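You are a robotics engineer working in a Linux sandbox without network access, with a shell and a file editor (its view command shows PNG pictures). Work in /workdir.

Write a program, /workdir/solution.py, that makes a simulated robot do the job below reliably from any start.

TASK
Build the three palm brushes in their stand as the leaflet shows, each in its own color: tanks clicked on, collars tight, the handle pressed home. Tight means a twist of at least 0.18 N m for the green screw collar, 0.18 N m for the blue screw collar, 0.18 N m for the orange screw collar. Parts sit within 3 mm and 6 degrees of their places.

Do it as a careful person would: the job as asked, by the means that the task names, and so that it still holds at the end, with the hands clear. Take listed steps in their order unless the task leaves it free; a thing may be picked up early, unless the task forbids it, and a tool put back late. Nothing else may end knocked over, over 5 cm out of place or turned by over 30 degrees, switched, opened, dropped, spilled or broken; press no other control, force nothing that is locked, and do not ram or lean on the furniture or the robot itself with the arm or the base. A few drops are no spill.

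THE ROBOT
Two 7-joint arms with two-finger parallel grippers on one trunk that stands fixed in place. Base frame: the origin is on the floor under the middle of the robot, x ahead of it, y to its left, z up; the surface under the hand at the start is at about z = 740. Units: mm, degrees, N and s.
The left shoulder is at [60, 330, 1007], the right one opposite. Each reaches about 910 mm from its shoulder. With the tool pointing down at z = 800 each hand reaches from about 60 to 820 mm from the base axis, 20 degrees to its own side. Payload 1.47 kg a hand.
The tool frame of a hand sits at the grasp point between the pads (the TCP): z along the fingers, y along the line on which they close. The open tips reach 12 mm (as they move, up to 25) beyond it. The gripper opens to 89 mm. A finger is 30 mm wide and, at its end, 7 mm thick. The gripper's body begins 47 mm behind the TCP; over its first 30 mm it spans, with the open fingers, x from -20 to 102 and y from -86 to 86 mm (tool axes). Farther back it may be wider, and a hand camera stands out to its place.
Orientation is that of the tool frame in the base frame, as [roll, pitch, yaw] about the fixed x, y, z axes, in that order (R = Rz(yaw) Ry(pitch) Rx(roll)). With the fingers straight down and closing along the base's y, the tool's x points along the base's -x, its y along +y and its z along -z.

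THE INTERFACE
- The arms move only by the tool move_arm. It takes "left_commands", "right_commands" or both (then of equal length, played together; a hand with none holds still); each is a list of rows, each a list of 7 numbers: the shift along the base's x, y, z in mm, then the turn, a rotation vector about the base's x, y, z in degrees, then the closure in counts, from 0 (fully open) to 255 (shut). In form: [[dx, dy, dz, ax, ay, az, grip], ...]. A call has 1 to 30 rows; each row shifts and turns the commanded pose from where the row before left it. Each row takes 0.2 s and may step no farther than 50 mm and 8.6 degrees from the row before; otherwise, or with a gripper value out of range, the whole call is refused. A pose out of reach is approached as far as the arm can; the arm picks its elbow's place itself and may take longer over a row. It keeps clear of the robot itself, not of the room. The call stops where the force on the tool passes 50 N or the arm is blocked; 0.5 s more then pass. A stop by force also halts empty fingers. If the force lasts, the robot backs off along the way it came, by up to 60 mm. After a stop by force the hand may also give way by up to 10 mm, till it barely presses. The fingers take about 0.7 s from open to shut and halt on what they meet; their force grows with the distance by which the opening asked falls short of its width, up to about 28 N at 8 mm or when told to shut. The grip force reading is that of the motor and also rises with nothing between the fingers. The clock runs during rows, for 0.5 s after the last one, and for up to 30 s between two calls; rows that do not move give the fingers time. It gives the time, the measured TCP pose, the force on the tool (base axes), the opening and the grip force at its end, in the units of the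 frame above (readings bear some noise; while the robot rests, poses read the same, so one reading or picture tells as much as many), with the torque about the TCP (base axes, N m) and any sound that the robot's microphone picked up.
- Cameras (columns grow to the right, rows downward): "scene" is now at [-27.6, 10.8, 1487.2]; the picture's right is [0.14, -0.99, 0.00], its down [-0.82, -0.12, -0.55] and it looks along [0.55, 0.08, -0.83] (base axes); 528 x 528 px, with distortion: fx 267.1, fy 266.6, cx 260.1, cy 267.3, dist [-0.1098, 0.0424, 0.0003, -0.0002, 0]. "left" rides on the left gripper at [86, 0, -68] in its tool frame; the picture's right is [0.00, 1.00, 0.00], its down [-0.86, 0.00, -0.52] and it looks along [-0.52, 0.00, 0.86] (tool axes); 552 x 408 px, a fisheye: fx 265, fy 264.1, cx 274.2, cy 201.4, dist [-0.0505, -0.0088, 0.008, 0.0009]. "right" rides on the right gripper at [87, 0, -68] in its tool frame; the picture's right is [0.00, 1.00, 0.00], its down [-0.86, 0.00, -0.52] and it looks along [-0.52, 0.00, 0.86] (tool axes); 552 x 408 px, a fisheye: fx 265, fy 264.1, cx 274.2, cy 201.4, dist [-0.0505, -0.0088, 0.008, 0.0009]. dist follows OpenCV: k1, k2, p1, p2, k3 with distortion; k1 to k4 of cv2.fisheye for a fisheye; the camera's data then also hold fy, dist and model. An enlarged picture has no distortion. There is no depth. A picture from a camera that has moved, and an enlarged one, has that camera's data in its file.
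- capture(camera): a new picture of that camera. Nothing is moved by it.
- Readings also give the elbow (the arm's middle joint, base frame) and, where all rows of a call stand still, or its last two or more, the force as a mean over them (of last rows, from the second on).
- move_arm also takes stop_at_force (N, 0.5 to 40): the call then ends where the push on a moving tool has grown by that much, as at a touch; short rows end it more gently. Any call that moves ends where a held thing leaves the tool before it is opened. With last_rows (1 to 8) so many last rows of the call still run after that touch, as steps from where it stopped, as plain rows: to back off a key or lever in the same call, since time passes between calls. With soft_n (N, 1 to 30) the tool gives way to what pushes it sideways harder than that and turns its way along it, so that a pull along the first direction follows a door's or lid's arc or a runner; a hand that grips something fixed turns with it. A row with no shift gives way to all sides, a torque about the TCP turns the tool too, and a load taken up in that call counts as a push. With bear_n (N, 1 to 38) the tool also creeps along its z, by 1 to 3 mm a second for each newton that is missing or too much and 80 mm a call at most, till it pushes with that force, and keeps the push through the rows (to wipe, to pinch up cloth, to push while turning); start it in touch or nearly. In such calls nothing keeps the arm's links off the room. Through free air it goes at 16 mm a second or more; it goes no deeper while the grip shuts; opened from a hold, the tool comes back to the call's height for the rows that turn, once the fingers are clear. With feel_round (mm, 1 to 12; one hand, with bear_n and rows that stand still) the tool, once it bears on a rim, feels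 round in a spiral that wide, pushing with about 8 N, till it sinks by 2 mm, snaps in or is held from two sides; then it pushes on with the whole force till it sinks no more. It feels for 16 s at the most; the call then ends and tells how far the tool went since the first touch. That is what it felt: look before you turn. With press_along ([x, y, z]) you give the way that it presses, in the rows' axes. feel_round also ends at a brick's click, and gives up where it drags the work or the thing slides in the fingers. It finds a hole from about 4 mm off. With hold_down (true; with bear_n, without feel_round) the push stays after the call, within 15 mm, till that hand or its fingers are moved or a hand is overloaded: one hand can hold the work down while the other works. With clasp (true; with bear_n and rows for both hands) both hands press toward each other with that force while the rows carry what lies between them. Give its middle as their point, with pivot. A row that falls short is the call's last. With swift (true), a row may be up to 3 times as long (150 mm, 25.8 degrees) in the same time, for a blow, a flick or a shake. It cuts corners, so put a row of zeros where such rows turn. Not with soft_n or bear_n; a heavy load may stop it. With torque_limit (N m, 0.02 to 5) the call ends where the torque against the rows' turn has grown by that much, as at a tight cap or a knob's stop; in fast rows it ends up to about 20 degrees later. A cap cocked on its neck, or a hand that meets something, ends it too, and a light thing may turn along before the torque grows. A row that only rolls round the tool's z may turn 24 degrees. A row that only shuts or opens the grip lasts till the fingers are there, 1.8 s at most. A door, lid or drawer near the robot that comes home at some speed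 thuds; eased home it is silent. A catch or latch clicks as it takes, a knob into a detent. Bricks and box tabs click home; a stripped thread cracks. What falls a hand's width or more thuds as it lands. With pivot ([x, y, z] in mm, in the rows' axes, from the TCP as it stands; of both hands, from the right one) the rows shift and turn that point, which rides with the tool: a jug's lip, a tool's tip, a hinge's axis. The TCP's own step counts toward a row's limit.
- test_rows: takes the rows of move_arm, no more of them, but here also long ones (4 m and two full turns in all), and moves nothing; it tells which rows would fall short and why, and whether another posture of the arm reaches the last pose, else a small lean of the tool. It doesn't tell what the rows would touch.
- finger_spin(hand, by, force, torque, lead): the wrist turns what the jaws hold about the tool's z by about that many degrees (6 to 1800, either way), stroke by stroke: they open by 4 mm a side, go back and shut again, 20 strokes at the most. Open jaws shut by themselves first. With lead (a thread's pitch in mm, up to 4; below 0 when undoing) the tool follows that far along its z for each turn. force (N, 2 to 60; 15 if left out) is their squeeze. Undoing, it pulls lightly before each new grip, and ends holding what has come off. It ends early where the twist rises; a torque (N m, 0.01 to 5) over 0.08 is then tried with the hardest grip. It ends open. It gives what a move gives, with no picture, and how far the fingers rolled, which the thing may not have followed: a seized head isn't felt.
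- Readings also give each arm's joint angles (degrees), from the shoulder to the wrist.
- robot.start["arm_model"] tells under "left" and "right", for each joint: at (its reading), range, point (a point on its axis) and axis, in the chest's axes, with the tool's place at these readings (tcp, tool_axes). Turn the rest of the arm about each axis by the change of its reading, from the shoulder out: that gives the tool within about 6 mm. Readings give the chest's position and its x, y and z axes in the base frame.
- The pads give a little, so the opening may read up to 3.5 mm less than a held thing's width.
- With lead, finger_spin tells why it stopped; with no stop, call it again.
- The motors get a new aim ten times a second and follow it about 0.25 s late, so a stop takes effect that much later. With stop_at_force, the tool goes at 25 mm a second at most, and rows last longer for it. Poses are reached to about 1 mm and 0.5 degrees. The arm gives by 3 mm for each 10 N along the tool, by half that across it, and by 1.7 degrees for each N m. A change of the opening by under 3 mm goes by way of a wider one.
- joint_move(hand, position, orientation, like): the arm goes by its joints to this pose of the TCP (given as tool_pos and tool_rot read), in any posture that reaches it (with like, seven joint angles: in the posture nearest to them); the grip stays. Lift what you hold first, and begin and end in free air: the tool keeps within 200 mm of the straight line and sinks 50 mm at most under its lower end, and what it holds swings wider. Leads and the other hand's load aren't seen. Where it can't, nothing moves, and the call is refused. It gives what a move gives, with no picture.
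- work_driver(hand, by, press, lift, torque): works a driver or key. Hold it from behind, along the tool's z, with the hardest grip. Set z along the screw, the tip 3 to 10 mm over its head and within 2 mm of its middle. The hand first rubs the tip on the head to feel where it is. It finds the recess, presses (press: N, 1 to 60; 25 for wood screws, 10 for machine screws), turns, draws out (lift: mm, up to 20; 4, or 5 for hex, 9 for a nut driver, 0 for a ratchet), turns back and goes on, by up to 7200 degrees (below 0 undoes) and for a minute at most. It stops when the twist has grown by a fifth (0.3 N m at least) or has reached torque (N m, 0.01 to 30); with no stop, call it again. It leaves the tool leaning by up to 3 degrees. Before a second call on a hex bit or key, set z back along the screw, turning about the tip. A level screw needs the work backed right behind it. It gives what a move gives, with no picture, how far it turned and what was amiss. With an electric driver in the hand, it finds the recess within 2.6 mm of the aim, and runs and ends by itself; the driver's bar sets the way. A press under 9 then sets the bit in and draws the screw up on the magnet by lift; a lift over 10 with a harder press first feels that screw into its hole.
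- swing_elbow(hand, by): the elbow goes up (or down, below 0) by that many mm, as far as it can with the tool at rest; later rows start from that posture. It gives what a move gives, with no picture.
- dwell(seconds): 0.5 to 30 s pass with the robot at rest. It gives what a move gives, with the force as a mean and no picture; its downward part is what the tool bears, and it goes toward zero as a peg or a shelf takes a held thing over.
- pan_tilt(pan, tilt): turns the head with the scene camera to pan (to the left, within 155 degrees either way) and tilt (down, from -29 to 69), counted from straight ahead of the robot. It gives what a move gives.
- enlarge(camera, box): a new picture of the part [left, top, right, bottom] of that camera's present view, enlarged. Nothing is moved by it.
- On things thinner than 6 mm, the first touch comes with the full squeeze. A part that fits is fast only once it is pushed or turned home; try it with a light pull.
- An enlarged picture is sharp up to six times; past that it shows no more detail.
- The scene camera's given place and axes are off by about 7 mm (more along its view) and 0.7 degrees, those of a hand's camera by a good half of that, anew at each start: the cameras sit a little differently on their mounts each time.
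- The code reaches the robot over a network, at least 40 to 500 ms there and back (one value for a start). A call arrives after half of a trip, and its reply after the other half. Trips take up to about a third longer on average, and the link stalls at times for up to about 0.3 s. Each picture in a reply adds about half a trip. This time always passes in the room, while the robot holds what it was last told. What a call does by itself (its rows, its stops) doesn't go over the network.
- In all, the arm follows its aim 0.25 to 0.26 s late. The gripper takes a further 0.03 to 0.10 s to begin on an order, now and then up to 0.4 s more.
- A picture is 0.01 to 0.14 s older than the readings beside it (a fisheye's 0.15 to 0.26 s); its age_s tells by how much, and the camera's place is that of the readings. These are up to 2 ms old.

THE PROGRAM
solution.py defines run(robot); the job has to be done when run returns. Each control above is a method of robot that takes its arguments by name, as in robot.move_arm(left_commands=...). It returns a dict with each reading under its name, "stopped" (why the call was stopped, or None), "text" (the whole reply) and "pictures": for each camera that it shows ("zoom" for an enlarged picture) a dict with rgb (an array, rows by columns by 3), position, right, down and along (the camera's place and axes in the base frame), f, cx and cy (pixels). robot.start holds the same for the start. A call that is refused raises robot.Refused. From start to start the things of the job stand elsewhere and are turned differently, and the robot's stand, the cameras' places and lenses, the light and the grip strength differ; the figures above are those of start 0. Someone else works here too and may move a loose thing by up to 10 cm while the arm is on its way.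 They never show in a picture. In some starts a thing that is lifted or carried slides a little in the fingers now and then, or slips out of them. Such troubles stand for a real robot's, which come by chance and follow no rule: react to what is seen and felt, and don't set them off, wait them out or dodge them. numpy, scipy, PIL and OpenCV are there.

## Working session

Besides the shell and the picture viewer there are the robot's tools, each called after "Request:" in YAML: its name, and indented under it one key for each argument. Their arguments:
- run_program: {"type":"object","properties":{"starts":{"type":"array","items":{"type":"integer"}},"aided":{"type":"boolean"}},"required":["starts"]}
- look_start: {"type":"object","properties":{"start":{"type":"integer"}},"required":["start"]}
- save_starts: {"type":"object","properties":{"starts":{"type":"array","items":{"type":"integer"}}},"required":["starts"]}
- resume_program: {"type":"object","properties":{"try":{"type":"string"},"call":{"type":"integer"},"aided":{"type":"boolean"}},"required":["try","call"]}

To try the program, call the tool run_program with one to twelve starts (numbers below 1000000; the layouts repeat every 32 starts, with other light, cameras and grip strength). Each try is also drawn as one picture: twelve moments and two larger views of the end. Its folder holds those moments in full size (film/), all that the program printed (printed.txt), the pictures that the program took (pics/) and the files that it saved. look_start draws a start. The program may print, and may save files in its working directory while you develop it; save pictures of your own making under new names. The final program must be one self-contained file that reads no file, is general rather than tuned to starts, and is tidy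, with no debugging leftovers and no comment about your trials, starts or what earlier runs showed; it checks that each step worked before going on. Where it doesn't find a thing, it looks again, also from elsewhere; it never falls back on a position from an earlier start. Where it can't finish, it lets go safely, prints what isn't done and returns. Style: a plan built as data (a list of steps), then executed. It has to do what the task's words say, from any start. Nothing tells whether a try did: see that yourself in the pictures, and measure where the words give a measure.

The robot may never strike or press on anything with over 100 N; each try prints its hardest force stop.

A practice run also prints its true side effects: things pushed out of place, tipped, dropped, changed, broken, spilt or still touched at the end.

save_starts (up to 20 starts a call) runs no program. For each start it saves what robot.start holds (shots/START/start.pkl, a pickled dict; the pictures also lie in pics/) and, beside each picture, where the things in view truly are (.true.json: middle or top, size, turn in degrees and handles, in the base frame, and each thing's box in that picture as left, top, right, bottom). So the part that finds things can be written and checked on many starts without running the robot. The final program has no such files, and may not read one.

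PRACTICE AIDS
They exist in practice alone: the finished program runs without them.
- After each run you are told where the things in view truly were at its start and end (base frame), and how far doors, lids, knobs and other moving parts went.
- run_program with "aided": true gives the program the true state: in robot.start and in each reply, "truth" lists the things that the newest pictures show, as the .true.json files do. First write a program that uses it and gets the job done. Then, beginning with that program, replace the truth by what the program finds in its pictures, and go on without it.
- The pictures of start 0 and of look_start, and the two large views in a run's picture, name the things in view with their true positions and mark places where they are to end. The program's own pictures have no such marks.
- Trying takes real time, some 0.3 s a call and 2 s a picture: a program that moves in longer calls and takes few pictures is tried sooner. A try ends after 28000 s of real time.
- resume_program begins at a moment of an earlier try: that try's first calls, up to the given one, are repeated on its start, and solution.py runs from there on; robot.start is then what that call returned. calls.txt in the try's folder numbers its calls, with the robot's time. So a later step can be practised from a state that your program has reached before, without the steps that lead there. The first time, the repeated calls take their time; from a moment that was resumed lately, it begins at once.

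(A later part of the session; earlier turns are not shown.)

```bash
cd /workdir; grep -n -v "^$" runs/022_start11/out.txt | sed -n 1,110p | cut -c1-220
```

```text
1:#0 0s/0 STEP find the stand cpu 1
2:#7 7s/20 STEP calibrate the left camera cpu 4
3:#34 39s/51  cal [457.9  -5.4  -0. ] -0.03
4:#34 39s/51 STEP calibrate the right camera cpu 5
5:#60 69s/82  cal [457.9  -5.2  -0. ] 0.03
6:#60 69s/82 STEP calibrate the head camera cpu 6
7:#64 73s/92 STEP survey the parts cpu 8
8:#68 73s/210  found 18 missing []
9:#71 108s/224  found 1 missing []
10:#76 115s/230  found 1 missing []
11:#80 122s/239  found 1 missing []
12:#85 130s/246  found 1 missing []
13:#85 130s/246  survey blue tank 0.83 [493.7 474.5 764.0] t180.0 (err -0.3 -0.5 0.0 t180); green collar 0.86 [258.2 -113.9 757.9] t25.1 (err 0.2 0.1 -0.1 t25); green button 0.85 [252.7 -230.4 756.3] t28.0 (err -0.3 -0.4
14:#85 130s/246 STEP put in the head of the green brush cpu 40
15:#88 135s/255  examine left green head 0.88 [565.5 112.6 770.0] t0.0 (err -0.5 -0.4 -0.0 t0) moved 0.69 0.02
16:#96 150s/264  grip left lean 0 skew 0 cost 18 w 53.5 f 23.5
17:#99 153s/270  held green head 0.68 [457.7 82.0 819.1] t0.4 (err -0.3 -1.0 0.1 t0) slid [-0.3  0.6 -0.2] [-0.1  0.4 -0. ]
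18:#106 164s/279  insert  True [-0.1  0.8  0.3] F [ 0.4 -1.9  0.6] lean 0
19:#109 168s/282  seated True green head 0.87 [457.4 81.7 780.1] t0.3 (err -0.6 -0.3 0.1 t0) off [-0.5  1.   0.1] free -0.06 0.42
20:#109 168s/282 STEP put in the head of the blue brush cpu 43
21:#112 171s/289  examine left blue head 0.89 [373.5 -0.4 770.0] t0.0 (err -0.5 -0.4 0.0 t0) moved 0.56 0.02
22:#116 180s/295  grip left lean 0 skew 0 cost 17 w 54.1 f 24.1
23:#119 183s/301  held blue head 0.72 [455.8 -4.9 821.5] t0.4 (err -0.2 0.1 -0.5 t0) slid [0.1 0.7 0.1] [-0.3  0.1 -0. ]
24:#123 190s/306  insert  False [ 0.9 -0.5  9.8] F [ 0.1 -0.5 -0.1] lean 0
25:#125 192s/312  held blue head 0.70 [458.3 -4.2 817.6] t0.8 (err -0.7 -0.2 0.6 t1) slid [ 0.1 -0.4  0.2] [ 0.1  1.  -0. ]
26:#128 194s/316  held blue head 0.70 [457.1 -4.0 817.7] t0.4 (err -0.9 -0.0 0.7 t0) slid [-0.2  0.  -0.2] [-0.  -0.1  0. ]
27:#135 205s/324  insert feel True [0.2 0.8 0.3] F [-2.7 -0.2  5. ] lean 1
28:#138 209s/329  seated True blue head 0.87 [458.6 -4.7 780.1] t0.3 (err -0.4 -0.7 0.1 t0) off [0.7 0.5 0.1] free -0.08 0.35
29:#138 209s/329 STEP put in the head of the orange brush cpu 47
30:#141 214s/334  examine left orange head 0.89 [278.8 189.7 770.0] t0.0 (err -0.2 -0.3 0.0 t0) moved 0.25 0.04
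31:#146 227s/344  grip left lean 15 skew 15 cost 27 w 54.0 f 24.0
32:#149 230s/349  held orange head 0.73 [457.1 -90.8 818.4] t0.4 (err 0.1 -0.8 0.4 t0) slid [-0.3  0.6 -0.3] [ 0.   0.4 -0. ]
33:#153 238s/355  insert  True [0.3 0.4 0.8] F [0.8 1.3 2.9] lean 16
34:#156 242s/359  seated True orange head 0.86 [458.1 -90.5 780.0] t0.1 (err 0.1 -0.5 0.0 t0) off [0.2 0.7 0. ] free 0.02 0.14
35:#156 242s/359 STEP put in the valve of the green brush cpu 51
36:#159 245s/364  examine left red valve 0.90 [588.9 23.4 746.9] t89.9 (err -0.1 -0.6 -0.1 t90) moved 5.16 89.95
37:#162 250s/371  examine left red valve 0.86 [589.8 23.7 746.9] t89.0 (err 0.8 -0.3 -0.1 t90) moved 0.87 0.99
38:#168 262s/380  grip left lean 1 skew 90 cost 225 w 13.5 f 23.1
39:#170 264s/384    ! ['heard: thud', 'stopped in row 5 (left hand): the held thing left the tool; the commanded pose is now the measured one']
40:#170 264s/384 PRINT carry the red valve: the left hand did not arrive: stopped in row 5 (left hand): the held thing left the tool; the commanded pose is now the measured one
41:#170 264s/384 PRINT put in the valve of the green brush: the red valve slipped out
42:#180 278s/393  stand 0.9 [457.9  -5.6 752. ] 0.09 using [457.9  -5.2  -0. ] home [457.9  -5.2   0. ]
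43:#185 287s/398  seated False red valve 0.04 [463.4 82.5 793.0] t0.8 (err -125.6 65.5 42.0 t180) off [6.  0.8 0. ] free 2.87 6.81
44:#188 290s/402  seated False red valve 0.04 [456.8 87.2 793.0] t0.9 (err -132.2 70.2 42.0 t180) off [-0.6  5.4  0. ] free 0.74 6.7
45:#191 295s/406  seated False red valve 0.04 [456.8 84.2 793.0] t0.7 (err -132.2 67.2 42.0 t180) off [-0.6  2.5  0. ] free 0.06 1.22
46:#197 302s/415  askew False False
47:#200 306s/418  seated True green head 0.85 [457.5 81.7 780.0] t0.2 (err -0.5 -0.3 0.0 t0) off [ 0.1 -0.   0. ] free -0.19 0.25
48:#200 306s/418 STEP put in the valve of the green brush cpu 58
49:#206 312s/425  examine left red valve 0.95 [282.6 -15.3 763.0] t0.0 (err -0.4 -0.3 -0.0 t0) moved 0.45 0.02
50:#212 323s/433  grip left lean 0 skew 0 cost 21 w 14.0 f 24.0
51:#215 326s/438  held red valve 0.66 [459.2 78.9 835.7] t0.6 (err 0.2 -1.1 -0.3 t1) slid [0.2 0.7 0.2] [-0.1 -0.6  0. ]
52:#219 334s/446  insert  True [0.1 0.9 0.8] F [ 0.2 -1.9  1.1] lean 0
53:#222 337s/450  seated True red valve 0.93 [457.2 82.2 793.0] t0.4 (err -0.8 -0.8 0.0 t0) off [-0.2  0.5  0. ] free 0.56 0.89
54:#222 337s/450 STEP put in the valve of the blue brush cpu 60
55:#225 343s/462  examine left red valve 0.97 [320.7 376.3 763.0] t0.0 (err -0.3 -0.7 -0.0 t0) moved 15.13 0.01
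56:#228 347s/470  examine left red valve 0.95 [320.9 376.6 763.0] t0.0 (err -0.1 -0.4 -0.0 t0) moved 0.39 0.01
57:#232 358s/484  grip left lean 15 skew 15 cost 35 w 14.0 f 24.3
58:#235 362s/489  held red valve 0.80 [457.9 -2.5 832.9] t0.3 (err -0.1 -0.5 -0.1 t0) slid [-0.   0.3  0. ] [ 0.  -0.2 -0. ]
59:#239 369s/495  insert  True [-0.3 -1.3  0.6] F [ 0.2 -0.4 -0.7] lean 15
60:#242 372s/499  seated True red valve 0.95 [458.1 -6.2 793.0] t0.4 (err -0.9 -0.2 0.0 t0) off [-0.5 -1.5  0. ] free 0.56 0.71
61:#242 372s/499 STEP put in the valve of the orange brush cpu 68
62:#247 377s/505  found 1 missing []
63:#250 383s/510  found 1 missing []
64:#250 383s/510  survey blue tank 0.83 [493.7 474.5 764.0] t180.0 (err -0.3 -0.5 0.0 t180); green collar 0.86 [258.2 -113.9 757.9] t25.1 (err 0.2 0.1 -0.1 t25); green button 0.85 [252.7 -230.4 756.3] t28.0 (err -0.3 -0.
65:#253 387s/516  examine left orange button 0.91 [565.7 -63.4 761.0] t0.0 (err -0.3 -0.4 0.0 t0) moved 0.29 0.01
66:#260 400s/526  grip left lean 0 skew 0 cost 121 w 26.1 f 24.5
67:#269 416s/545  set_aside [514.3 215.1 845.8]
68:#269 416s/546 PRINT put in the valve of the orange brush: there is no way to grasp the red valve
69:#274 424s/552  stand 0.9 [457.5  -5.7 752. ] 0.07 using [457.9  -5.2  -0. ] home [457.9  -5.2   0. ]
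70:#277 426s/554  seated False red valve 0.06 [459.4 -85.0 793.0] t1.0 (err 0.4 -79.0 0.0 t0) off [1.3 5.5 0. ] free 2.43 7.58
71:#280 430s/558  seated False red valve 0.05 [459.3 -84.5 793.1] t2.3 (err 0.3 -78.5 0.1 t0) off [1.2 6.  0.1] free 1.15 7.22
72:#283 434s/561  seated False red valve 0.05 [464.0 -91.6 793.1] t1.4 (err 5.0 -85.6 0.1 t0) off [ 5.8 -1.1  0.1] free 2.07 10.07
73:#289 442s/569  askew False False
74:#292 445s/574  seated True orange head 0.87 [458.0 -90.5 779.9] t0.2 (err -0.0 -0.5 -0.1 t0) off [-0.1  0.  -0.1] free -0.37 0.21
75:#292 445s/574 STEP put in the valve of the orange brush cpu 76
76:#297 450s/580  found 1 missing []
77:#300 456s/585  found 1 missing []
78:#300 456s/585  survey blue tank 0.83 [493.7 474.5 764.0] t180.0 (err -0.3 -0.5 0.0 t180); green collar 0.86 [258.2 -113.9 757.9] t25.1 (err 0.2 0.1 -0.1 t25); green button 0.85 [252.7 -230.4 756.3] t28.0 (err -0.3 -0.
79:#300 456s/586 PRINT put in the valve of the orange brush: there is no way to grasp the red valve
80:#305 466s/593  stand 0.9 [457.7  -5.6 752. ] 0.07 using [457.9  -5.2  -0. ] home [457.9  -5.2   0. ]
81:#308 469s/596  seated False red valve 0.04 [459.2 -84.6 793.1] t1.1 (err 0.2 -78.6 0.1 t0) off [1.2 5.9 0.1] free 4.11 11.64
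82:#311 472s/599  seated False red valve 0.05 [458.9 -84.4 793.0] t1.1 (err -0.1 -78.4 0.0 t0) off [0.9 6.1 0. ] free 11.93 11.15
83:#314 477s/603  seated False red valve 0.05 [464.2 -91.9 793.1] t1.2 (err 5.2 -85.9 0.1 t0) off [ 6.2 -1.4  0.1] free 1.69 7.65
84:#320 484s/610  askew False False
85:#323 488s/613  seated True orange head 0.86 [458.0 -90.6 780.0] t0.2 (err -0.0 -0.6 -0.0 t0) off [-0.  -0.1 -0. ] free -0.21 0.22
86:#323 488s/613 STEP put in the valve of the orange brush cpu 80
87:#328 492s/619  found 1 missing []
88:#331 498s/623  found 1 missing []
89:#331 498s/623  survey blue tank 0.83 [493.7 474.5 764.0] t180.0 (err -0.3 -0.5 0.0 t180); green collar 0.86 [258.2 -113.9 757.9] t25.1 (err 0.2 0.1 -0.1 t25); green button 0.85 [252.7 -230.4 756.3] t28.0 (err -0.3 -0.
90:#331 498s/625 PRINT put in the valve of the orange brush: there is no way to grasp the red valve
91:#336 508s/632  stand 0.91 [457.5  -5.6 752. ] 0.09 using [457.9  -5.2  -0. ] home [457.9  -5.2   0. ]
92:#339 511s/634  seated False red valve 0.05 [459.4 -84.6 793.0] t0.9 (err 0.4 -78.6 0.0 t0) off [1.5 6.  0. ] free 4.09 10.83
93:#342 515s/637  seated False red valve 0.04 [459.1 -84.2 793.0] t0.9 (err 0.1 -78.2 0.0 t0) off [1.1 6.4 0. ] free -1.58 5.93
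94:#345 519s/641  seated False red valve 0.06 [455.6 -95.4 793.1] t1.8 (err -3.4 -89.4 0.1 t0) off [-2.4 -4.8  0.1] free 6.97 3.96
95:#351 526s/648  askew False False
96:#354 530s/651  seated True orange head 0.87 [458.1 -90.3 779.8] t0.4 (err 0.1 -0.3 -0.2 t0) off [ 0.1  0.2 -0.2] free -0.6 0.23
97:#354 530s/651 STEP put in the valve of the orange brush cpu 84
98:#359 534s/656  found 1 missing []
99:#362 540s/661  found 1 missing []
100:#362 540s/661  survey blue tank 0.83 [493.7 474.5 764.0] t180.0 (err -0.3 -0.5 0.0 t180); green collar 0.86 [258.2 -113.9 757.9] t25.1 (err 0.2 0.1 -0.1 t25); green button 0.85 [252.7 -230.4 756.3] t28.0 (err -0.3 -0
101:#362 540s/663 PRINT put in the valve of the orange brush: there is no way to grasp the red valve
102:#367 550s/669  stand 0.91 [457.6  -5.7 752. ] 0.08 using [457.9  -5.2  -0. ] home [457.9  -5.2   0. ]
103:#370 553s/672  seated False red valve 0.05 [459.9 -84.8 793.1] t1.7 (err 0.9 -78.8 0.1 t0) off [1.8 5.6 0.1] free 5.97 9.5
104:#373 556s/675  seated False red valve 0.04 [459.1 -83.7 793.2] t3.8 (err 0.1 -77.7 0.2 t0) off [1.  6.6 0.2] free -1.18 6.86
105:#376 561s/680  seated False red valve 0.05 [464.1 -92.3 793.1] t1.5 (err 5.1 -86.3 0.1 t0) off [ 6.  -1.9  0.1] free 6.99 14.27
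106:#382 568s/686  askew False False
107:#385 572s/689  seated True orange head 0.86 [458.2 -90.5 779.9] t0.3 (err 0.2 -0.5 -0.1 t0) off [ 0.1 -0.2 -0.1] free -0.48 0.15
108:#385 572s/689 STEP put in the valve of the orange brush cpu 88
109:#390 576s/694  found 1 missing []
110:#393 582s/698  found 1 missing []
```

View /workdir/runs/022_start11/film.png

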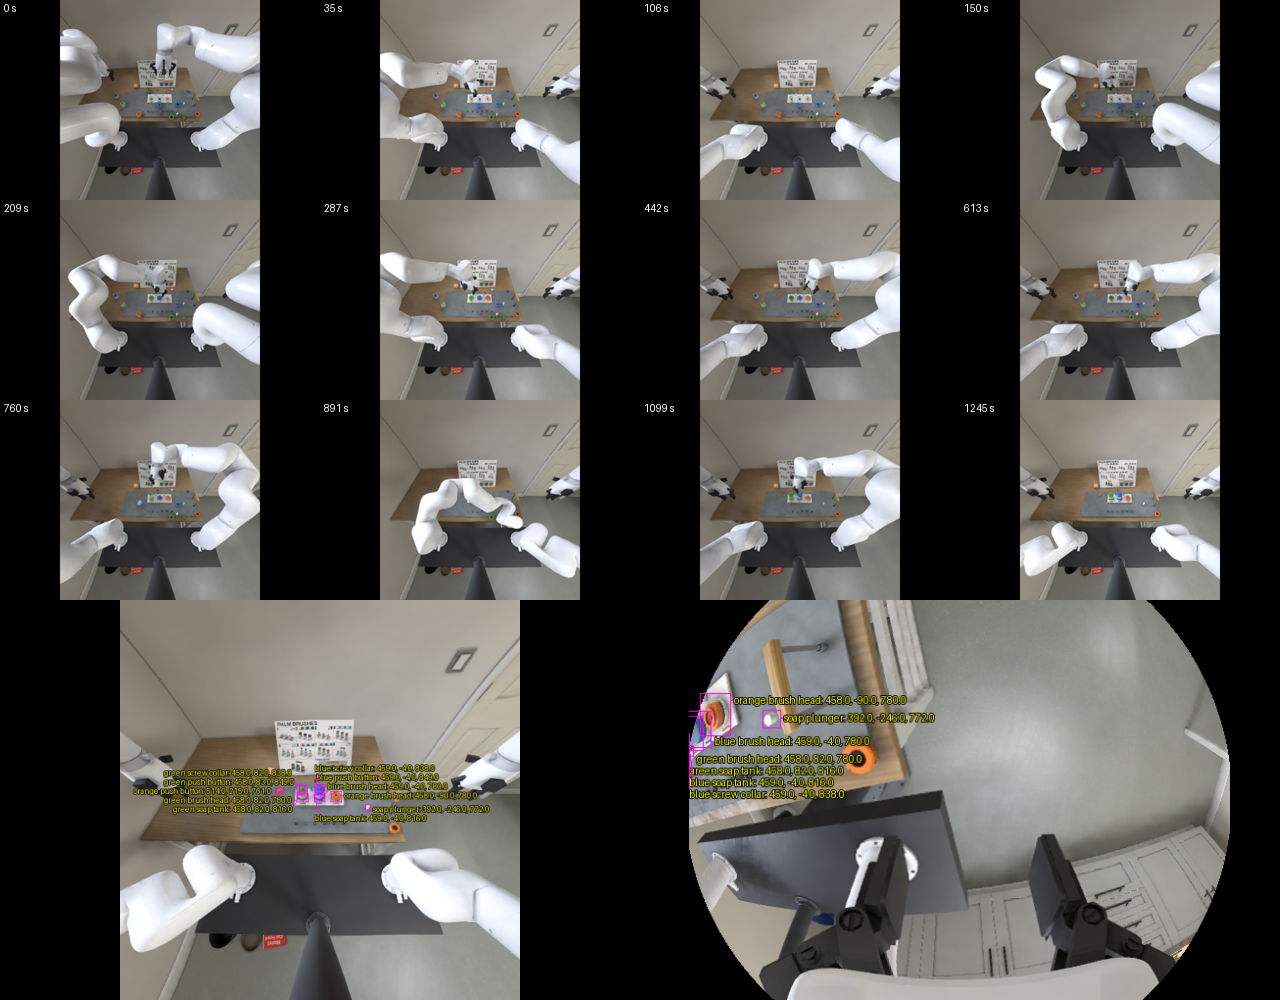

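```bash
cd /workdir && cat src/c1_shapes.py src/c2_kit.py src/e_room.py
```

```text
# ------------------------------------------------------------------ shapes

Sight = namedtuple("Sight", "points tangents outward weights outer rimmed body bare")


class Lathe:
    """A closed profile of (radius, height), swept round the z axis or round a rectangle."""

    SIDES, GRID = 48, 5

    def __init__(self, profile, at=(0.0, 0.0), stretch=(0.0, 0.0), drawn=True, painted=True):
        self.profile, self.at, self.stretch = vec(*profile), vec(*at, 0), vec(*stretch)
        self.drawn, self.painted = drawn, painted and drawn
        turns = (np.arange(self.SIDES) + 0.5) * 2 * np.pi / self.SIDES
        around = np.c_[np.cos(turns), np.sin(turns)]
        self.rings = self.at + [np.c_[r * around + (r > 0) * np.sign(around) * stretch, np.full(self.SIDES, h)]
                                for r, h in profile]
        fine = np.zeros((self.profile.max(axis=0)[::-1] * self.GRID + 4).astype(int), np.uint8)
        corners = np.round((self.profile * self.GRID + [0, 1]) * 16).astype(np.int32)
        self.section = cv2.fillPoly(fine, [corners], 1, shift=4) > 0
        self.filled = np.maximum.accumulate(self.section[:, ::-1], axis=1)[:, ::-1]

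    def contains(self, points, filled=False):
        flat = np.maximum(np.abs(points[..., :2] - self.at[:2]) - self.stretch, 0)
        rows, columns = self.section.shape
        r = np.minimum(np.hypot(flat[..., 0], flat[..., 1]) * self.GRID + 0.5, columns - 1)
        h = np.clip(points[..., 2] * self.GRID + 1.5, 0, rows - 1)
        return (self.filled if filled else self.section)[h.astype(int), r.astype(int)]

    def blocks(self, frame, margin):
        """Obstacles that enclose the piece: one for its widest stretch and one for the rest."""
        r, h = self.profile.T
        wide = r > r.max() - 2.8
        for radius, heights in ((r.max(), h[wide]), (r[~wide].max(), h)):
            half = [*self.stretch + radius] if self.stretch.any() else [radius]
            middle = self.at + UP * (heights.min() + heights.max()) / 2
            yield Block(frame @ Frame(middle), vec(*half, np.ptp(heights) / 2) + margin)

    @cached_property
    def faces(self):
        """The four corners and the normal of each face."""
        a, d = self.rings, np.roll(self.rings, -1, axis=0)
        b, c = np.roll(a, -1, axis=1), np.roll(d, -1, axis=1)
        return a, b, c, d, unit(np.cross(c - a, d - b))

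    def edges(self, spacing):
        """Points along the edges, each with the edge's direction and both faces' normals."""
        a, b, _, d, normals = self.faces
        found = []
        for start, end, other in ((a, b, np.roll(normals, 1, axis=0)), (d, a, np.roll(normals, 1, axis=1))):
            for p, q, m, n in zip(*(v.reshape(-1, 3) for v in (start, end, other, normals))):
                length = norm(q - p)
                if length > 0.1 and m.any() and n.any() and m @ n < 0.9999:
                    count = int(np.ceil(length / spacing))
                    found += [[*(p + (q - p) * (i + 0.5) / count), *(q - p) / length, *m, *n,
                               length / count, self.painted] for i in range(count)]
        return np.array(found)

    def surface(self, spacing):
        """Points spread evenly over the faces, each with its normal."""
        a, b, c, d, normals = (v.reshape(-1, 3) for v in self.faces)
        areas = np.cumsum(norm(np.cross(c - a, d - b), axis=1) / 2)
        face = np.searchsorted(areas, np.arange(0.5, areas[-1], spacing ** 2))
        share = 0.15 + 0.7 * (np.arange(len(face))[:, None] * 0.618 % 1)
        points = ((a + b)[face] * share + (c + d)[face] * (1 - share)) / 2
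        return np.c_[points, normals[face], np.full(len(face), self.painted)]


class Shape:
    """A rigid body made of lathes, and the edges that a camera sees of it."""

    def __init__(self, *pieces):
        self.pieces = pieces
        self.corners = np.vstack([piece.rings[:, ::2].reshape(-1, 3) for piece in pieces])
        self.height = self.corners[:, 2].max()
        self.radius = norm(self.corners[:, :2], axis=1).max()
        self.middle = UP * self.height / 2
        self.bound = norm(self.corners - self.middle, axis=1).max()
        self.round = not any(piece.at.any() or piece.stretch.any() for piece in pieces)
        self.spacing = min(3.0, self.bound / 10)
        self.sights = {}

    @cached_property
    def edges(self):
        return np.vstack([piece.edges(self.spacing) for piece in self.pieces if piece.drawn])

    @cached_property
    def surface(self):
        return np.vstack([piece.surface(2.5 * self.spacing) for piece in self.pieces])

    def blocked(self, points, eye, through=False):
        """Whether the shape lies between each point and the eye, or anywhere on that line."""
        steps = np.arange(-2 * self.bound * through, 2 * self.bound, self.spacing / 3)
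        probes = points[:, None] + unit(eye - points)[:, None] * steps[:, None]
        return np.any([piece.contains(probes, through).any(axis=1) for piece in self.pieces
                       if piece.drawn or not through], axis=0)

    def sight(self, eye):
        """The edges and the surface that show from a point in the shape's frame."""
        key = (*np.round(unit(eye - self.middle) * 30), round(25 * self.bound / norm(eye - self.middle)))
        if key not in self.sights:
            self.sights[key] = self.trace(eye)
        return self.sights[key]

    def trace(self, eye):
        points, tangents, m, n, lengths, painted = np.split(self.edges, [3, 6, 9, 12, 13], axis=1)
        facing = np.sum([np.sum((eye - points) * normal, axis=1) > 0 for normal in (m, n)], axis=0)
        contour = (facing == 1) & (np.sum(np.cross(n, m) * tangents, axis=1) > 0)
        bend = 1 - np.sum(m * n, axis=1)
        seen = np.flatnonzero(contour | (facing == 2) & (bend > 0.1))
        seen = seen[~self.blocked(points[seen] + 0.35 * unit(m + n)[seen], eye)]
        points, tangents = points[seen], tangents[seen]
        outward = unit(np.cross(tangents, eye - points))
        outward *= np.where(np.sum(outward * (m + n)[seen], axis=1, keepdims=True) < 0, -1, 1)
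        outer = contour[seen]
        outer[contour[seen]] = ~self.blocked((points + 0.6 * outward)[outer], eye, through=True)
        weights = lengths[seen, 0] * np.select([outer, contour[seen]], [1, 0.6], 0.3 * np.minimum(bend[seen], 1))
        skin = self.surface[np.sum(unit(eye - self.surface[:, :3]) * self.surface[:, 3:6], axis=1) > 0.15]
        skin = skin[~self.blocked(skin[:, :3] + 0.4 * skin[:, 3:6], eye)]
        return Sight(points, tangents, outward, weights / weights.sum(), outer, outer & (painted[seen, 0] > 0),
                     skin[skin[:, 6] > 0, :3], skin[skin[:, 6] == 0, :3])
# ------------------------------------------------------------------ the kit

SHAPES = {
    "head": Shape(
        Lathe([(0, 0), (24, 0), (24, 16), (0, 16)], drawn=False),
        Lathe([(4.6, 16), (26, 16), (27, 17), (27, 29), (26, 30), (19.5, 30), (19.5, 35), (18.5, 36),
               (14, 36), (14, 30), (5.6, 30), (4.6, 29)])),
    "valve": Shape(Lathe([(0, 0), (3, 0), (4, 1), (4, 10), (7, 10), (7, 20.5), (5.5, 22), (0, 22)])),
    "tank": Shape(Lathe([(21, 0), (22.5, 0), (23.5, 1), (23.5, 37), (22.5, 38), (18.6, 38), (18.6, 47), (17.5, 48),
                         (13, 48), (13, 38), (5.4, 38), (4.6, 37.2), (4.6, 30), (20, 30), (20, 1)])),
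    "plunger": Shape(Lathe([(0, 0), (3, 0), (4, 1), (4, 24), (9, 24), (9, 38.5), (7.5, 40), (0, 40)])),
    "button": Shape(Lathe([(10.5, 0), (17.9, 0), (17.9, 3), (12.9, 3), (12.9, 13), (10.9, 16), (3, 18), (0, 18),
                           (0, 12), (10.5, 12)])),
    "collar": Shape(Lathe([(20, 0), (25.3, 0), (25.3, 13.5), (23, 16), (13.8, 16), (13.8, 13), (20, 13)])),
    "handle": Shape(
        Lathe([(0, 112), (0.3, 112), (2.8, 113.2), (4, 116), (4, 126), (2.8, 128.8), (0.3, 130), (0, 130)],
              stretch=(50, 4)),
        *(Lathe([(0, 0), (3, 0), (4, 1), (4, 113), (0, 113)], (x, 0), painted=False) for x in HANDLE_LEGS)),
    "stand": Shape(
        Lathe([(0, 0), (0.8, 0), (3, 2.2), (3, 7.8), (0.8, 10), (0, 10)], PLATE.centre, np.subtract(PLATE.half, 3)),
        *(Lathe([(4.4, 10), (8.5, 10), (8.5, 24), (5.6, 24), (4.4, 22.8)], (SOCKET_X, y)) for y in HANDLE_LEGS)),
}

Band = namedtuple("Band", "low high width")
Fitting = namedtuple("Fitting", [
    "bands",    # where the pads may grip it
    "seat",     # the height of its bottom when it is in
    "mouth",    # that height when it is about to enter
    "free",     # from how far up the fingers can reach it when it is in
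    "shows",    # from how far up it can be seen then
    "drop",     # how far it may slide in by itself
    "push",     # how far past its seat the hand aims, to press it there
    "force",    # the push at which the hand stops
    "snaps",    # whether it is heard to snap home
], defaults=[False])
FITTINGS = {
    "head": Fitting([Band(17, 29, 54)], PLATE_Z, PLATE_Z + 10, 12, 0, 0, 1.2, 8),
    "valve": Fitting([Band(10, 20.5, 14)], PLATE_Z + 20, PLATE_Z + 30, 16, 10, 3.5, 0, 8),
    "tank": Fitting([Band(1, 37, 47)], PLATE_Z + 30, PLATE_Z + 36, 4, 0, 0, 4, 15, True),
    "plunger": Fitting([Band(24, 38.5, 18)], PLATE_Z + 44, PLATE_Z + 68, 34, 29, 6, 0, 8),
    "button": Fitting([Band(3, 13, 26), Band(0, 3, 36)], PLATE_Z + 78, PLATE_Z + 84, 0, 0, 0, 0.8, 7),
    "collar": Fitting([Band(0, 13.5, 50.6)], PLATE_Z + 73, PLATE_Z + 83, 1, 0, 0, 1.2, 7),
    "handle": Fitting([Band(115, 127, 16)], PLATE_Z, SOCKET_TOP, 100, 14, 0, 5, 18, True),
}


class Part:
    """A part of the kit. Its frame stands under its middle, z pointing up as it is built in."""

    def __init__(self, kind, color, frame, score=0.0, shows_from=None):
        self.kind, self.color, self.frame, self.score = kind, color, frame, score
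        self.shows_from = shows_from    # set where it is among other parts: the height from which it shows
        self.shape, self.fitting = SHAPES[kind], FITTINGS.get(kind)
        self.paint = f"pale {color}" if kind == "tank" else color

    def __str__(self):
        return f"{self.color} {self.kind}"

    def at(self, frame):
        return Part(self.kind, self.color, frame, self.score, self.shows_from)

    def shifted(self, by):
        return self.at(self.frame.shifted(by))

    def showing_from(self, height):
        return Part(self.kind, self.color, self.frame, self.score, height)

    def facing(self, y):
        """The same part, its frame turned about its axis so that y points about this way."""
        if not self.shape.round:
            y = self.frame.R[:, 1] * np.copysign(1, self.frame.R[:, 1] @ y)
        if abs(y @ self.frame.axis) > 0.9:
            return self
        x = unit(np.cross(y, self.frame.axis))
        return self.at(Frame(self.frame.p, np.array([x, np.cross(self.frame.axis, x), self.frame.axis]).T))

    @cached_property
    def centre(self):
        return self.frame.out(self.shape.middle)

    @cached_property
    def corners(self):
        return self.frame.out(self.shape.corners)

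    @property
    def bottom(self):
        return self.corners[:, 2].min()

    @property
    def tilt(self):
        return angle(self.frame.axis, UP)

    @property
    def lies_flat(self):
        """Whether it would stay like this on level ground."""
        slender = self.shape.height > 2 * self.shape.radius
        return abs(self.tilt - 90) > 86 or slender and abs(self.tilt - 90) < 15

    def overlaps(self, other):
        if not (self.shape.round and other.shape.round):
            return False
        return norm(self.centre - other.centre) < 0.65 * (self.shape.radius + other.shape.radius) + 4

    def pieces(self):
        """The corners and the obstacles of each piece."""
        return [(self.frame.out(piece.rings.reshape(-1, 3)), list(piece.blocks(self.frame, 0)))
                for piece in self.shape.pieces]

    def blocks(self, margin=0.0):
        return [block for piece in self.shape.pieces for block in piece.blocks(self.frame, margin)]

    def balls(self):
        points = np.vstack([self.corners[::5], self.frame.out(self.shape.surface[::5, :3])])
        return np.c_[points, np.ones(len(points))]

    def sight(self, eye):
        """What a camera at this point sees of the part, in the base frame."""
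        frame = self.frame
        if self.shape.round:
            frame = Frame(frame.p, frame.R @ spin(UP * heading(frame.into(eye))))
        sight = self.shape.sight(frame.into(eye))
        if self.shows_from is not None:
            sight = sight._replace(weights=sight.weights * (sight.points[:, 2] >= self.shows_from),
                                   body=sight.body[sight.body[:, 2] >= self.shows_from])
        return sight._replace(points=frame.out(sight.points), tangents=sight.tangents @ frame.R.T,
                              outward=sight.outward @ frame.R.T, body=frame.out(sight.body),
                              bare=frame.out(sight.bare))
# ------------------------------------------------------------------ obstacles


class Block:
    """An obstacle: a box, or a cylinder about z if only radius and half height are given."""

    def __init__(self, frame, half):
        self.frame, self.half = frame, vec(*half)
        self.bound = norm(self.half)

    def distance(self, points):
        local = self.frame.into(points)
        if len(self.half) == 2:
            local = np.stack([np.hypot(local[..., 0], local[..., 1]), local[..., 2]], axis=-1)
        outside = np.abs(local) - self.half
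        return norm(np.maximum(outside, 0), axis=-1) + np.minimum(outside.max(axis=-1), 0)


class Cluster:
    """An obstacle made of balls (x, y, z, radius) given in a frame."""

    def __init__(self, frame, balls):
        self.points, self.radii = frame.out(balls[:, :3]), balls[:, 3]
        self.frame = Frame(self.points.mean(axis=0))
        self.bound = (norm(self.points - self.frame.p, axis=1) + self.radii).max()

    def distance(self, points):
        return (norm(points[..., None, :] - self.points, axis=-1) - self.radii).min(axis=-1)


def nearby(blocks, point, within):
    return [block for block in blocks if block.distance(point) < within]


def clearance(blocks, frame, balls, enough=30.0):
    """Least distance between the blocks and balls given in a frame."""
    points = frame.out(balls[:, :3])
    middles = np.array([block.frame.p for block in blocks]).reshape(-1, 3)
    gaps = cdist(middles, points) - balls[:, 3] - np.reshape([block.bound for block in blocks], (-1, 1))
    least = enough
    for i in np.flatnonzero(gaps.min(axis=1) < enough):
        near = gaps[i] < least
        if near.any():
            least = min(least, (blocks[i].distance(points[near]) - balls[near, 3]).min())
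    return least


def lattice(xs, ys, zs, radius=0.0):
    return np.array(list(itertools.product(xs, ys, zs, [radius])), float)


PAD_HALF_WIDTH = 15.0
PAD_LENGTH = 38.0
FULL_OPENING = 88.5
HAND_BODY = np.vstack([
    lattice([-13, 0, 13], np.linspace(-42, 42, 7), [-57], 12),
    lattice([-14, 14], np.linspace(-38, 38, 5), [-75, -95], 17),
    lattice([-15, 15], [-33, 0, 33], [-115, -138], 23),
    lattice([-43], [-8, 8], [-90, -106], 17),
    lattice([0], [0], [-165], 44),
    lattice([0], [-50], [-165], 20),
    lattice([0], [0], [-205, -245], 52),
    lattice([87], [0], [-80], 25),
    lattice([65], [0], [-98], 14),
    lattice([47], [0], [-112], 14),
])


def tip_reach(opening):
    """How far the finger tips stand beyond the TCP at this opening."""
    return 25.5 - 57 + np.sqrt(57 ** 2 - (opening / 2 - 7.5) ** 2)


def finger_balls(opening):
    y, tip = opening / 2, tip_reach(opening)
    across = np.linspace(-PAD_HALF_WIDTH, PAD_HALF_WIDTH, 7)
    one = np.vstack(
        [lattice(across, [y, y + 7], tip - vec(0, 5, 12, 20, 29, PAD_LENGTH)),
         lattice([-3, 3], [y + 8], tip - vec(15, 23, 31, 39), 5.5),
         lattice([-7, 0, 7], [y + 11], tip - vec(45, 55), 7.5)]
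        + [lattice([0], [y + 13 + s], [tip - 48 - s], 9) for s in (7, 14, 21, 28)])
    return np.vstack([one, one * vec(1, -1, 1, 1)])


def hand_balls(opening):
    return np.vstack([finger_balls(opening), HAND_BODY])
```

```bash
cd /workdir && grep -n -B9 -A12 "met something" runs/022_start11/out.txt | cut -c1-200; echo ------; grep -n -B8 -A22 "joint_move was refused" runs/022_start3/out.txt | cut -c1-200
```

```text
138-#476 698s/807  examine left blue tank 0.80 [494.0 474.2 764.0] t180.0 (err -0.0 -0.8 0.0 t180) moved 0.32 0.02
139-#484 711s/815  grip left lean 60 skew 120 cost 252 w 46.3 f 23.4
140-#487 717s/823  held blue tank 0.62 [394.3 193.5 804.4] t90.4 (err 0.3 -0.5 0.4 t90) slid [0.4 0.3 0.4] [0.1 0.1 0.1]
141-#493 726s/832  set_down True [0.2 0.2 0.6] F [0.3 0.2 0.6] lean 30
142-#498 734s/840    ! ['right hand would fall short: row 14, 15, 16, 17, 18, 19, 20, 21, 22, 23 (row 14: the arm would meet the other arm; short by 13.0 mm and 1.0 degrees; another posture of the arm
143-#500 734s/841    ! ['right hand would fall short: row 14, 15, 16, 17, 18, 19, 20, 21, 22, 23 (row 14: the arm would meet the other arm; short by 34.0 mm and 3.0 degrees; no clear posture reaches t
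144-#504 741s/846  examine right blue tank 0.84 [392.9 196.3 775.5] t90.4 (err -0.1 0.3 -0.5 t90) moved 1.61 0.46
145-#507 744s/850  examine right blue tank 0.85 [392.8 196.3 775.4] t90.5 (err -0.2 0.3 -0.6 t90) moved 0.19 0.08
146-#509 750s/855  grip right lean 34 skew 60 cost 67 w 67.1 f 0.4
147:#509 750s/855 PRINT put in the tank of the blue brush: the right hand met something
148-#515 760s/862  stand 0.89 [457.5  -5.6 752. ] 0.06 using [457.9  -5.2  -0. ] home [457.9  -5.2   0. ]
149-#518 762s/865  seated False blue tank 0.08 [463.2 -1.5 816.6] t1.7 (err 70.2 -197.5 40.6 t90) off [4.6 3.3 0.6] free 3.2 0.34
150-#521 766s/868  seated False blue tank 0.08 [456.8 -1.5 816.3] t0.8 (err 63.8 -197.5 40.3 t90) off [-1.8  3.3  0.3] free -0.75 0.6
151-#524 771s/872  seated False blue tank 0.06 [461.9 -7.4 816.2] t0.5 (err 68.9 -203.4 40.2 t90) off [ 3.3 -2.7  0.2] free -1.72 1.69
152-#527 774s/874  seated True red valve 0.94 [458.4 -6.2 793.0] t0.1 (err -0.6 -0.2 0.0 t0) off [0.3 0.1 0. ] free 0.95 0.73
153-#527 774s/874 STEP put in the tank of the blue brush cpu 107
154-#530 779s/879  examine right blue tank 0.87 [392.8 196.3 775.5] t90.6 (err -0.2 0.3 -0.5 t90) moved 0.07 0.11
155-#534 788s/885  grip right lean 34 skew 60 cost 67 w 46.8 f 23.7
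156-#537 793s/893  held blue tank 0.72 [457.5 -8.4 845.4] t0.7 (err -0.5 -0.4 0.4 t1) slid [-0.4  0.1 -0.3] [0.  0.5 0. ]
157-#544 804s/905    ! ['heard: snap']
158-#544 804s/905  insert  True [-0.4 -0.5 -0.1] F [-1.9 -1.3  8.1] lean 60
159-#547 808s/909  seated True blue tank 0.81 [458.1 -5.2 816.0] t0.1 (err -0.9 -1.2 -0.0 t0) off [-0.4 -0.4 -0. ] free -0.65 0.46
------
47-#197 270s/379  grip right lean 0 skew 0 cost 20 w 14.1 f 20.5
48-#200 272s/382  held red valve 0.66 [557.9 -90.6 833.5] t0.7 (err -0.1 -0.6 0.5 t1) slid [-0.3  0.1 -0.2] [ 0.5 -0.3  0. ]
49-#207 281s/389  insert  True [-0.3 -0.7  0. ] F [ 1.   0.2 -0.5] lean 0
50-#210 284s/392  seated True red valve 0.91 [558.0 -91.5 793.0] t0.5 (err -0.0 -0.5 0.0 t0) off [-0.5 -0.4  0. ] free 0.5 0.91
51-#210 284s/392 STEP put in the tank of the green brush cpu 58
52-#216 297s/406  examine left green tank 0.71 [428.2 468.7 764.0] t180.0 (err -0.8 -0.3 0.0 t180) moved 0.3 0.02
53-#219 300s/410  examine left green tank 0.72 [428.3 468.9 764.0] t180.0 (err -0.7 -0.1 0.0 t180) moved 0.26 0.02
54-#223 308s/415  grip left lean 60 skew 120 cost 252 w 46.6 f 20.8
55:#224 319s/443 PRINT carry the green tank: joint_move was refused: it found no way there; nothing moved
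56-#225 319s/446  held green tank 0.63 [428.8 469.0 923.1] t178.1 (err -1.2 -0.0 1.1 t179) slid [ 1.4  0.1 -1.3] [ 0.4 -1.7  0.6]
57-#225 319s/487 PRINT put in the tank of the green brush: there is no place for the green tank
58-#232 348s/510  set_aside [380.1 507.3 805.1]
59-#238 358s/519  stand 0.88 [557.6  -5.2 752. ] 0.01 using [557.9  -4.8   0. ] home [557.9  -4.8   0. ]
60-#238 358s/519 STEP put in the tank of the green brush cpu 92
61-#244 367s/527  examine left green tank 0.73 [434.8 475.2 764.0] t180.0 moved 1.92 1.87
62-#248 375s/533  grip left lean 60 skew 120 cost 252 w 46.9 f 20.6
63-#251 380s/542  held green tank 0.55 [554.3 315.3 803.2] t89.6 (err 0.3 0.3 0.2 t90) slid [-0.3  0.2 -0.4] [-0.  -0.1 -0. ]
64-#254 384s/547  set_down True [ 0.5 -0.5  0.5] F [-0.5  0.2  0.8] lean 30
65-#260 397s/560  examine left green tank 0.73 [553.6 315.6 775.6] t90.4 (err -0.4 -0.4 -0.4 t90) moved 0.45 0.45
66-#265 406s/567  grip left lean 61 skew 35 cost 66 w 46.7 f 20.9
67-#268 411s/575  held green tank 0.66 [559.8 79.7 848.3] t0.4 (err -0.2 -0.3 -1.7 t1) slid [1.  0.5 1.6] [-0.2  0.4  0.1]
68-#275 420s/584    ! ['heard: snap']
69-#275 420s/584  insert  True [ 0.2  0.1 -1.3] F [-0.8  0.9  4.4] lean 35
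70-#278 424s/588  seated True green tank 0.86 [559.3 79.3 816.4] t1.0 (err 0.3 -1.7 0.4 t0) off [ 0.5 -1.3  0.4] free 0.66 0.59
71-#278 424s/588 STEP put in the tank of the blue brush cpu 98
72-#284 433s/595  examine left blue tank 0.93 [414.7 117.0 776.1] t0.0 (err -0.3 0.0 0.1 t0) moved 1.16 0.05
73-#288 441s/603  grip left lean 0 skew 0 cost 20 w 46.5 f 20.2
74-#291 444s/610  held blue tank 0.61 [557.6 -5.5 850.3] t0.6 (err -0.4 -0.5 0.3 t0) slid [-0.   0.  -0.2] [0.  0.5 0. ]
75-#298 453s/620    ! ['heard: snap']
76-#298 453s/620  insert  True [ 0.6 -0.6  0.2] F [0.  0.2 4.2] lean 1
77-#301 457s/625  seated True blue tank 0.87 [558.7 -6.3 816.2] t0.6 (err -0.3 -0.3 0.2 t0) off [ 0.5 -1.1  0.2] free 0.18 0.63
```

```bash
cd /workdir && grep -n -B3 -A50 "blue head: the left" runs/022_start10/out.txt | cut -c1-200; grep -n -B4 -A12 "arrive: out of reach" runs/022_start10/out.txt | cut -c1-250
```

```text
21-#106 144s/263  examine left blue head 0.91 [347.0 238.2 770.1] t0.0 (err 0.0 0.2 0.1 t0) moved 0.96 0.04
22-#111 154s/270  grip left lean 0 skew 0 cost 16 w 52.6 f 0.0
23-#113 155s/271    ! ['stopped in row 3 (left hand): the held thing left the tool; the commanded pose is now the measured one']
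24:#113 155s/271 PRINT carry the blue head: the left hand did not arrive: stopped in row 3 (left hand): the held thing left the tool; the commanded pose is now the measured one
25-#113 155s/271 PRINT put in the head of the blue brush: the blue head slipped out
26-#123 165s/279  stand 0.89 [458.2 -54.9 752. ] 0.07 using [458.3 -54.7   0. ] home [458.3 -54.7   0. ]
27-#126 168s/282  seated False blue head 0.17 [465.4 -54.5 780.0] t0.1 (err 116.4 -294.5 10.0 t0) off [7.  0.2 0. ] free -0.92 1.35
28-#129 171s/285  seated False blue head 0.15 [451.9 -52.6 780.0] t0.1 (err 102.9 -292.6 10.0 t0) off [-6.5  2.1  0. ] free -2.53 1.31
29-#132 175s/288  seated False blue head 0.16 [457.0 -62.6 780.7] t1.8 (err 108.0 -302.6 10.7 t0) off [-1.3 -7.9  0.7] free 0.86 4.21
30-#138 181s/294  askew False False
31-#138 181s/294 STEP put in the head of the blue brush cpu 48
32-#143 185s/300  found 1 missing []
33-#143 185s/300  survey wood handle 0.69 [420.6 -404.8 817.0] t0.1; blue tank 0.74 [463.3 419.1 764.0] t180.0 (err 0.3 0.1 0.0 t180); orange button 0.85 [258.7 -91.9 758.1] t38.2 (err 0.7 0.1 0.1 t38
34-#146 189s/305  examine left blue head 0.89 [349.0 240.0 770.1] t0.0 (err -0.0 -0.0 0.1 t0) moved 1.04 0.04
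35-#150 198s/313  grip left lean 0 skew 0 cost 14 w 53.6 f 21.2
36-#153 202s/318  held blue head 0.69 [457.5 -53.4 820.0] t0.4 (err -0.5 0.6 1.0 t0) slid [-0.4 -0.4 -0.5] [ 0.3 -0.4  0. ]
37-#160 211s/327  insert  True [ 0.3 -0.2  0.6] F [-0.8  0.6  3.6] lean 1
38-#163 214s/330  seated True blue head 0.84 [459.0 -55.3 780.2] t0.4 (err -0.0 0.7 0.2 t0) off [ 0.6 -0.6  0.2] free 0.67 0.21
39-#163 214s/330 STEP put in the head of the orange brush cpu 51
40-#166 217s/335  examine left orange head 0.91 [522.9 129.2 770.1] t0.0 (err -0.1 0.2 0.1 t0) moved 0.68 0.04
41-#170 225s/342  grip left lean 0 skew 0 cost 17 w 53.9 f 20.4
42-#173 228s/347  held orange head 0.71 [457.8 -141.3 818.4] t0.0 (err -0.2 0.7 0.4 t0) slid [-0.3 -0.4 -0.4] [-0.1 -0.2 -0. ]
43-#177 235s/352  insert  True [ 0.1 -0.5  0.4] F [-0.7  0.5  2.6] lean 0
44-#180 238s/355  seated True orange head 0.87 [458.5 -141.1 780.3] t0.5 (err -0.5 0.9 0.3 t0) off [ 0.2 -0.4  0.3] free 0.69 0.04
45-#180 238s/355 STEP put in the valve of the green brush cpu 53
46-#185 249s/365  examine right red valve 0.97 [312.3 182.5 763.0] t0.0 (err 0.3 -0.5 -0.0 t0) moved 1.36 0.02
47-#191 259s/374  grip right lean 0 skew 0 cost 23 w 14.0 f 20.9
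48-#194 262s/380  held red valve 0.57 [457.4 29.6 835.6] t0.7 (err -0.6 -0.4 -0.4 t3) slid [-0.1 -0.4 -0. ] [ 0.3 -0.5 -0. ]
49-#201 271s/387  insert  False [0.9 0.8 4. ] F [ 0.  -0.4  0.8] lean 1
50-#203 273s/392  held red valve 0.55 [458.8 31.1 835.0] t0.5 (err -0.2 0.1 -0.0 t2) slid [-0.2 -0.  -0.1] [ 0.1 -0.3 -0. ]
51-#206 275s/396  held red valve 0.61 [458.1 30.2 833.7] t0.8 (err -0.9 -0.8 -1.3 t2) slid [-1.2  0.   1.2] [0.6 0.6 0. ]
52-#210 281s/402  insert feel False [ 0.2 -0.3  3.2] F [-2.3 -1.6  5.4] lean 1
53-#212 283s/406  held red valve 0.63 [459.2 31.3 832.8] t0.4 (err -0.8 -0.7 -1.2 t2) slid [0.4 0.3 0.3] [0.  0.1 0. ]
54-#215 286s/410  held red valve 0.61 [458.2 31.2 835.0] t0.2 (err -0.8 -0.8 -1.0 t1) slid [-0.  -0.1 -0. ] [-0.1 -0.  -0. ]
55-#222 295s/418  insert feel False [0.3 0.6 2.9] F [-2.5 -1.5  5.4] lean 1
56-#224 297s/423  held red valve 0.61 [458.2 30.9 834.4] t0.2 (err -0.8 -1.1 -1.6 t1) slid [ 0.1 -0.1  0.1] [-0. -0. -0.]
57-#224 297s/423 PRINT put in the valve of the green brush: the red valve does not go down
58-#231 307s/432  set_aside [453.9 168.6 857.1]
59-#236 316s/438  stand 0.88 [458.4 -54.9 752. ] 0.06 using [458.3 -54.7   0. ] home [458.3 -54.7   0. ]
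60-#236 316s/438 STEP put in the valve of the green brush cpu 59
61-#241 325s/447  examine left red valve 0.98 [455.2 167.1 763.0] t0.0 (err 0.2 0.1 0.0 t0) moved 2.24 0.22
62-#245 332s/452  grip left lean 0 skew 0 cost 21 w 13.8 f 20.9
63-#248 335s/456  held red valve 0.66 [457.9 31.4 834.4] t0.5 (err -0.1 0.4 0.4 t1) slid [-0.4 -0.5 -0.3] [ 0.3 -0.1  0. ]
64-#254 343s/463  insert  False [ 0.4 -0.1  4.8] F [ 0.4 -1.2 -0.1] lean 0
65-#256 345s/467  held red valve 0.67 [458.9 30.8 834.7] t0.2 (err -0.1 0.8 -0.3 t0) slid [-0.1  0.1 -0.1] [ 0.1 -0.2 -0. ]
66-#259 347s/470  held red valve 0.67 [458.6 30.4 834.7] t0.1 (err -0.4 0.4 0.7 t0) slid [-0.1  0.1 -0. ] [ 0. -0. -0.]
67-#267 359s/485    ! ['stopped in row 3 (left hand): it sank and bears again, or is held from two sides; the commanded pose is now the measured one']
68-#267 359s/485  insert feel True [ 1.3 -0.1 -3. ] F [ 0.4 -0.1  0.9] lean 1
69-#270 362s/490  seated True red valve 0.94 [459.9 31.4 793.0] t0.3 (err -0.1 0.4 0.0 t0) off [1.  0.2 0. ] free 0.68 0.56
70-#270 362s/490 STEP put in the valve of the blue brush cpu 63
71-#273 367s/496  examine left red valve 0.96 [300.5 -291.2 763.0] t0.0 (err 0.5 0.8 0.0 t0) moved 0.77 0.0
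72-#279 376s/503  grip left lean 0 skew 0 cost 26 w 13.8 f 20.8
73-#282 379s/508  held red valve 0.66 [459.1 -55.9 835.8] t0.7 (err -0.9 0.1 -0.2 t1) slid [-0.1 -0.  -0.1] [-0.4 -0.2 -0. ]
74-#286 385s/513  insert  True [ 0.1  0.5 -0. ] F [-0.4 -0.5  0.1] lean 0
152-#514 688s/846    ! ['left hand would fall short: row 10, 11, 12, 13 (row 10: the arm would meet the other arm; short by 5.0 mm and 2.0 degrees; no clear posture reaches the last pose from here; it does with the tool turned by [-12.0, 7.0, -5.0] d
153-#516 688s/846    ! ['left hand would fall short: row 8, 9, 10 (row 8: the arm would meet the other arm; short by 40.0 mm and 9.0 degrees; no clear posture reaches the last pose from here; it does with the tool turned by [10.0, 11.0, 4.0] degrees 
154-#518 688s/847    ! ['left hand would fall short: row 11, 12, 13, 14 (row 11: the arm would meet the other arm; short by 8.0 mm and 4.0 degrees; no clear posture reaches the last pose from here; it does with the tool turned by [10.0, 11.0, 4.0] de
155-#522 699s/851    ! ['left hand out of reach, approached as far as the arm can: row 10 (row 10: the arm would meet the other arm; short by 24.0 mm and 1.0 degrees)']
156:#522 699s/851 PRINT put in the button of the blue brush: the left hand did not arrive: out of reach
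157-#527 707s/857  stand 0.8 [458.5 -55.1 752. ] 0.06 using [458.3 -54.7   0. ] home [458.3 -54.7   0. ]
158-#527 707s/857 STEP put in the button of the blue brush cpu 100
159-#531 716s/867  examine right blue button 0.87 [250.2 -223.4 755.6] t24.4 (err 0.2 0.6 0.6 t23) moved 0.31 0.31
160-#535 726s/877  grip right lean 24 skew 35 cost 48 w 26.0 f 19.9
161-#538 729s/882  held blue button 0.57 [459.6 -55.2 883.7] t0.4 (err 0.6 0.8 0.7 t1) slid [-0.3  0.2 -0.2] [ 0.3 -0.4 -0.2]
162-#543 736s/888  insert  True [ 0.7 -0.5  0.2] F [ 0.  -0.9  3.4] lean 35
163-#546 740s/893  seated True blue button 0.81 [460.3 -56.9 849.3] t0.9 (err 0.3 0.1 0.3 t0) off [-0.  -0.6  0.3] free 0.22 1.01
164-#546 740s/893 STEP put in the button of the orange brush cpu 107
165-#552 749s/904  examine right orange button 0.85 [257.8 -91.8 758.1] t38.2 (err -0.2 0.2 0.1 t38) moved 0.86 0.06
166-#557 759s/911  grip right lean 29 skew 15 cost 38 w 25.6 f 20.4
167-#560 762s/915  held orange button 0.50 [459.6 -140.4 882.1] t0.7 (err 0.6 -0.4 1.1 t1) slid [-0.2 -0.  -0.2] [-0.1  0.5  0. ]
168-#567 770s/923  insert  True [0.5 1.3 0.5] F [-0.7 -0.1  3.2] lean 16
```

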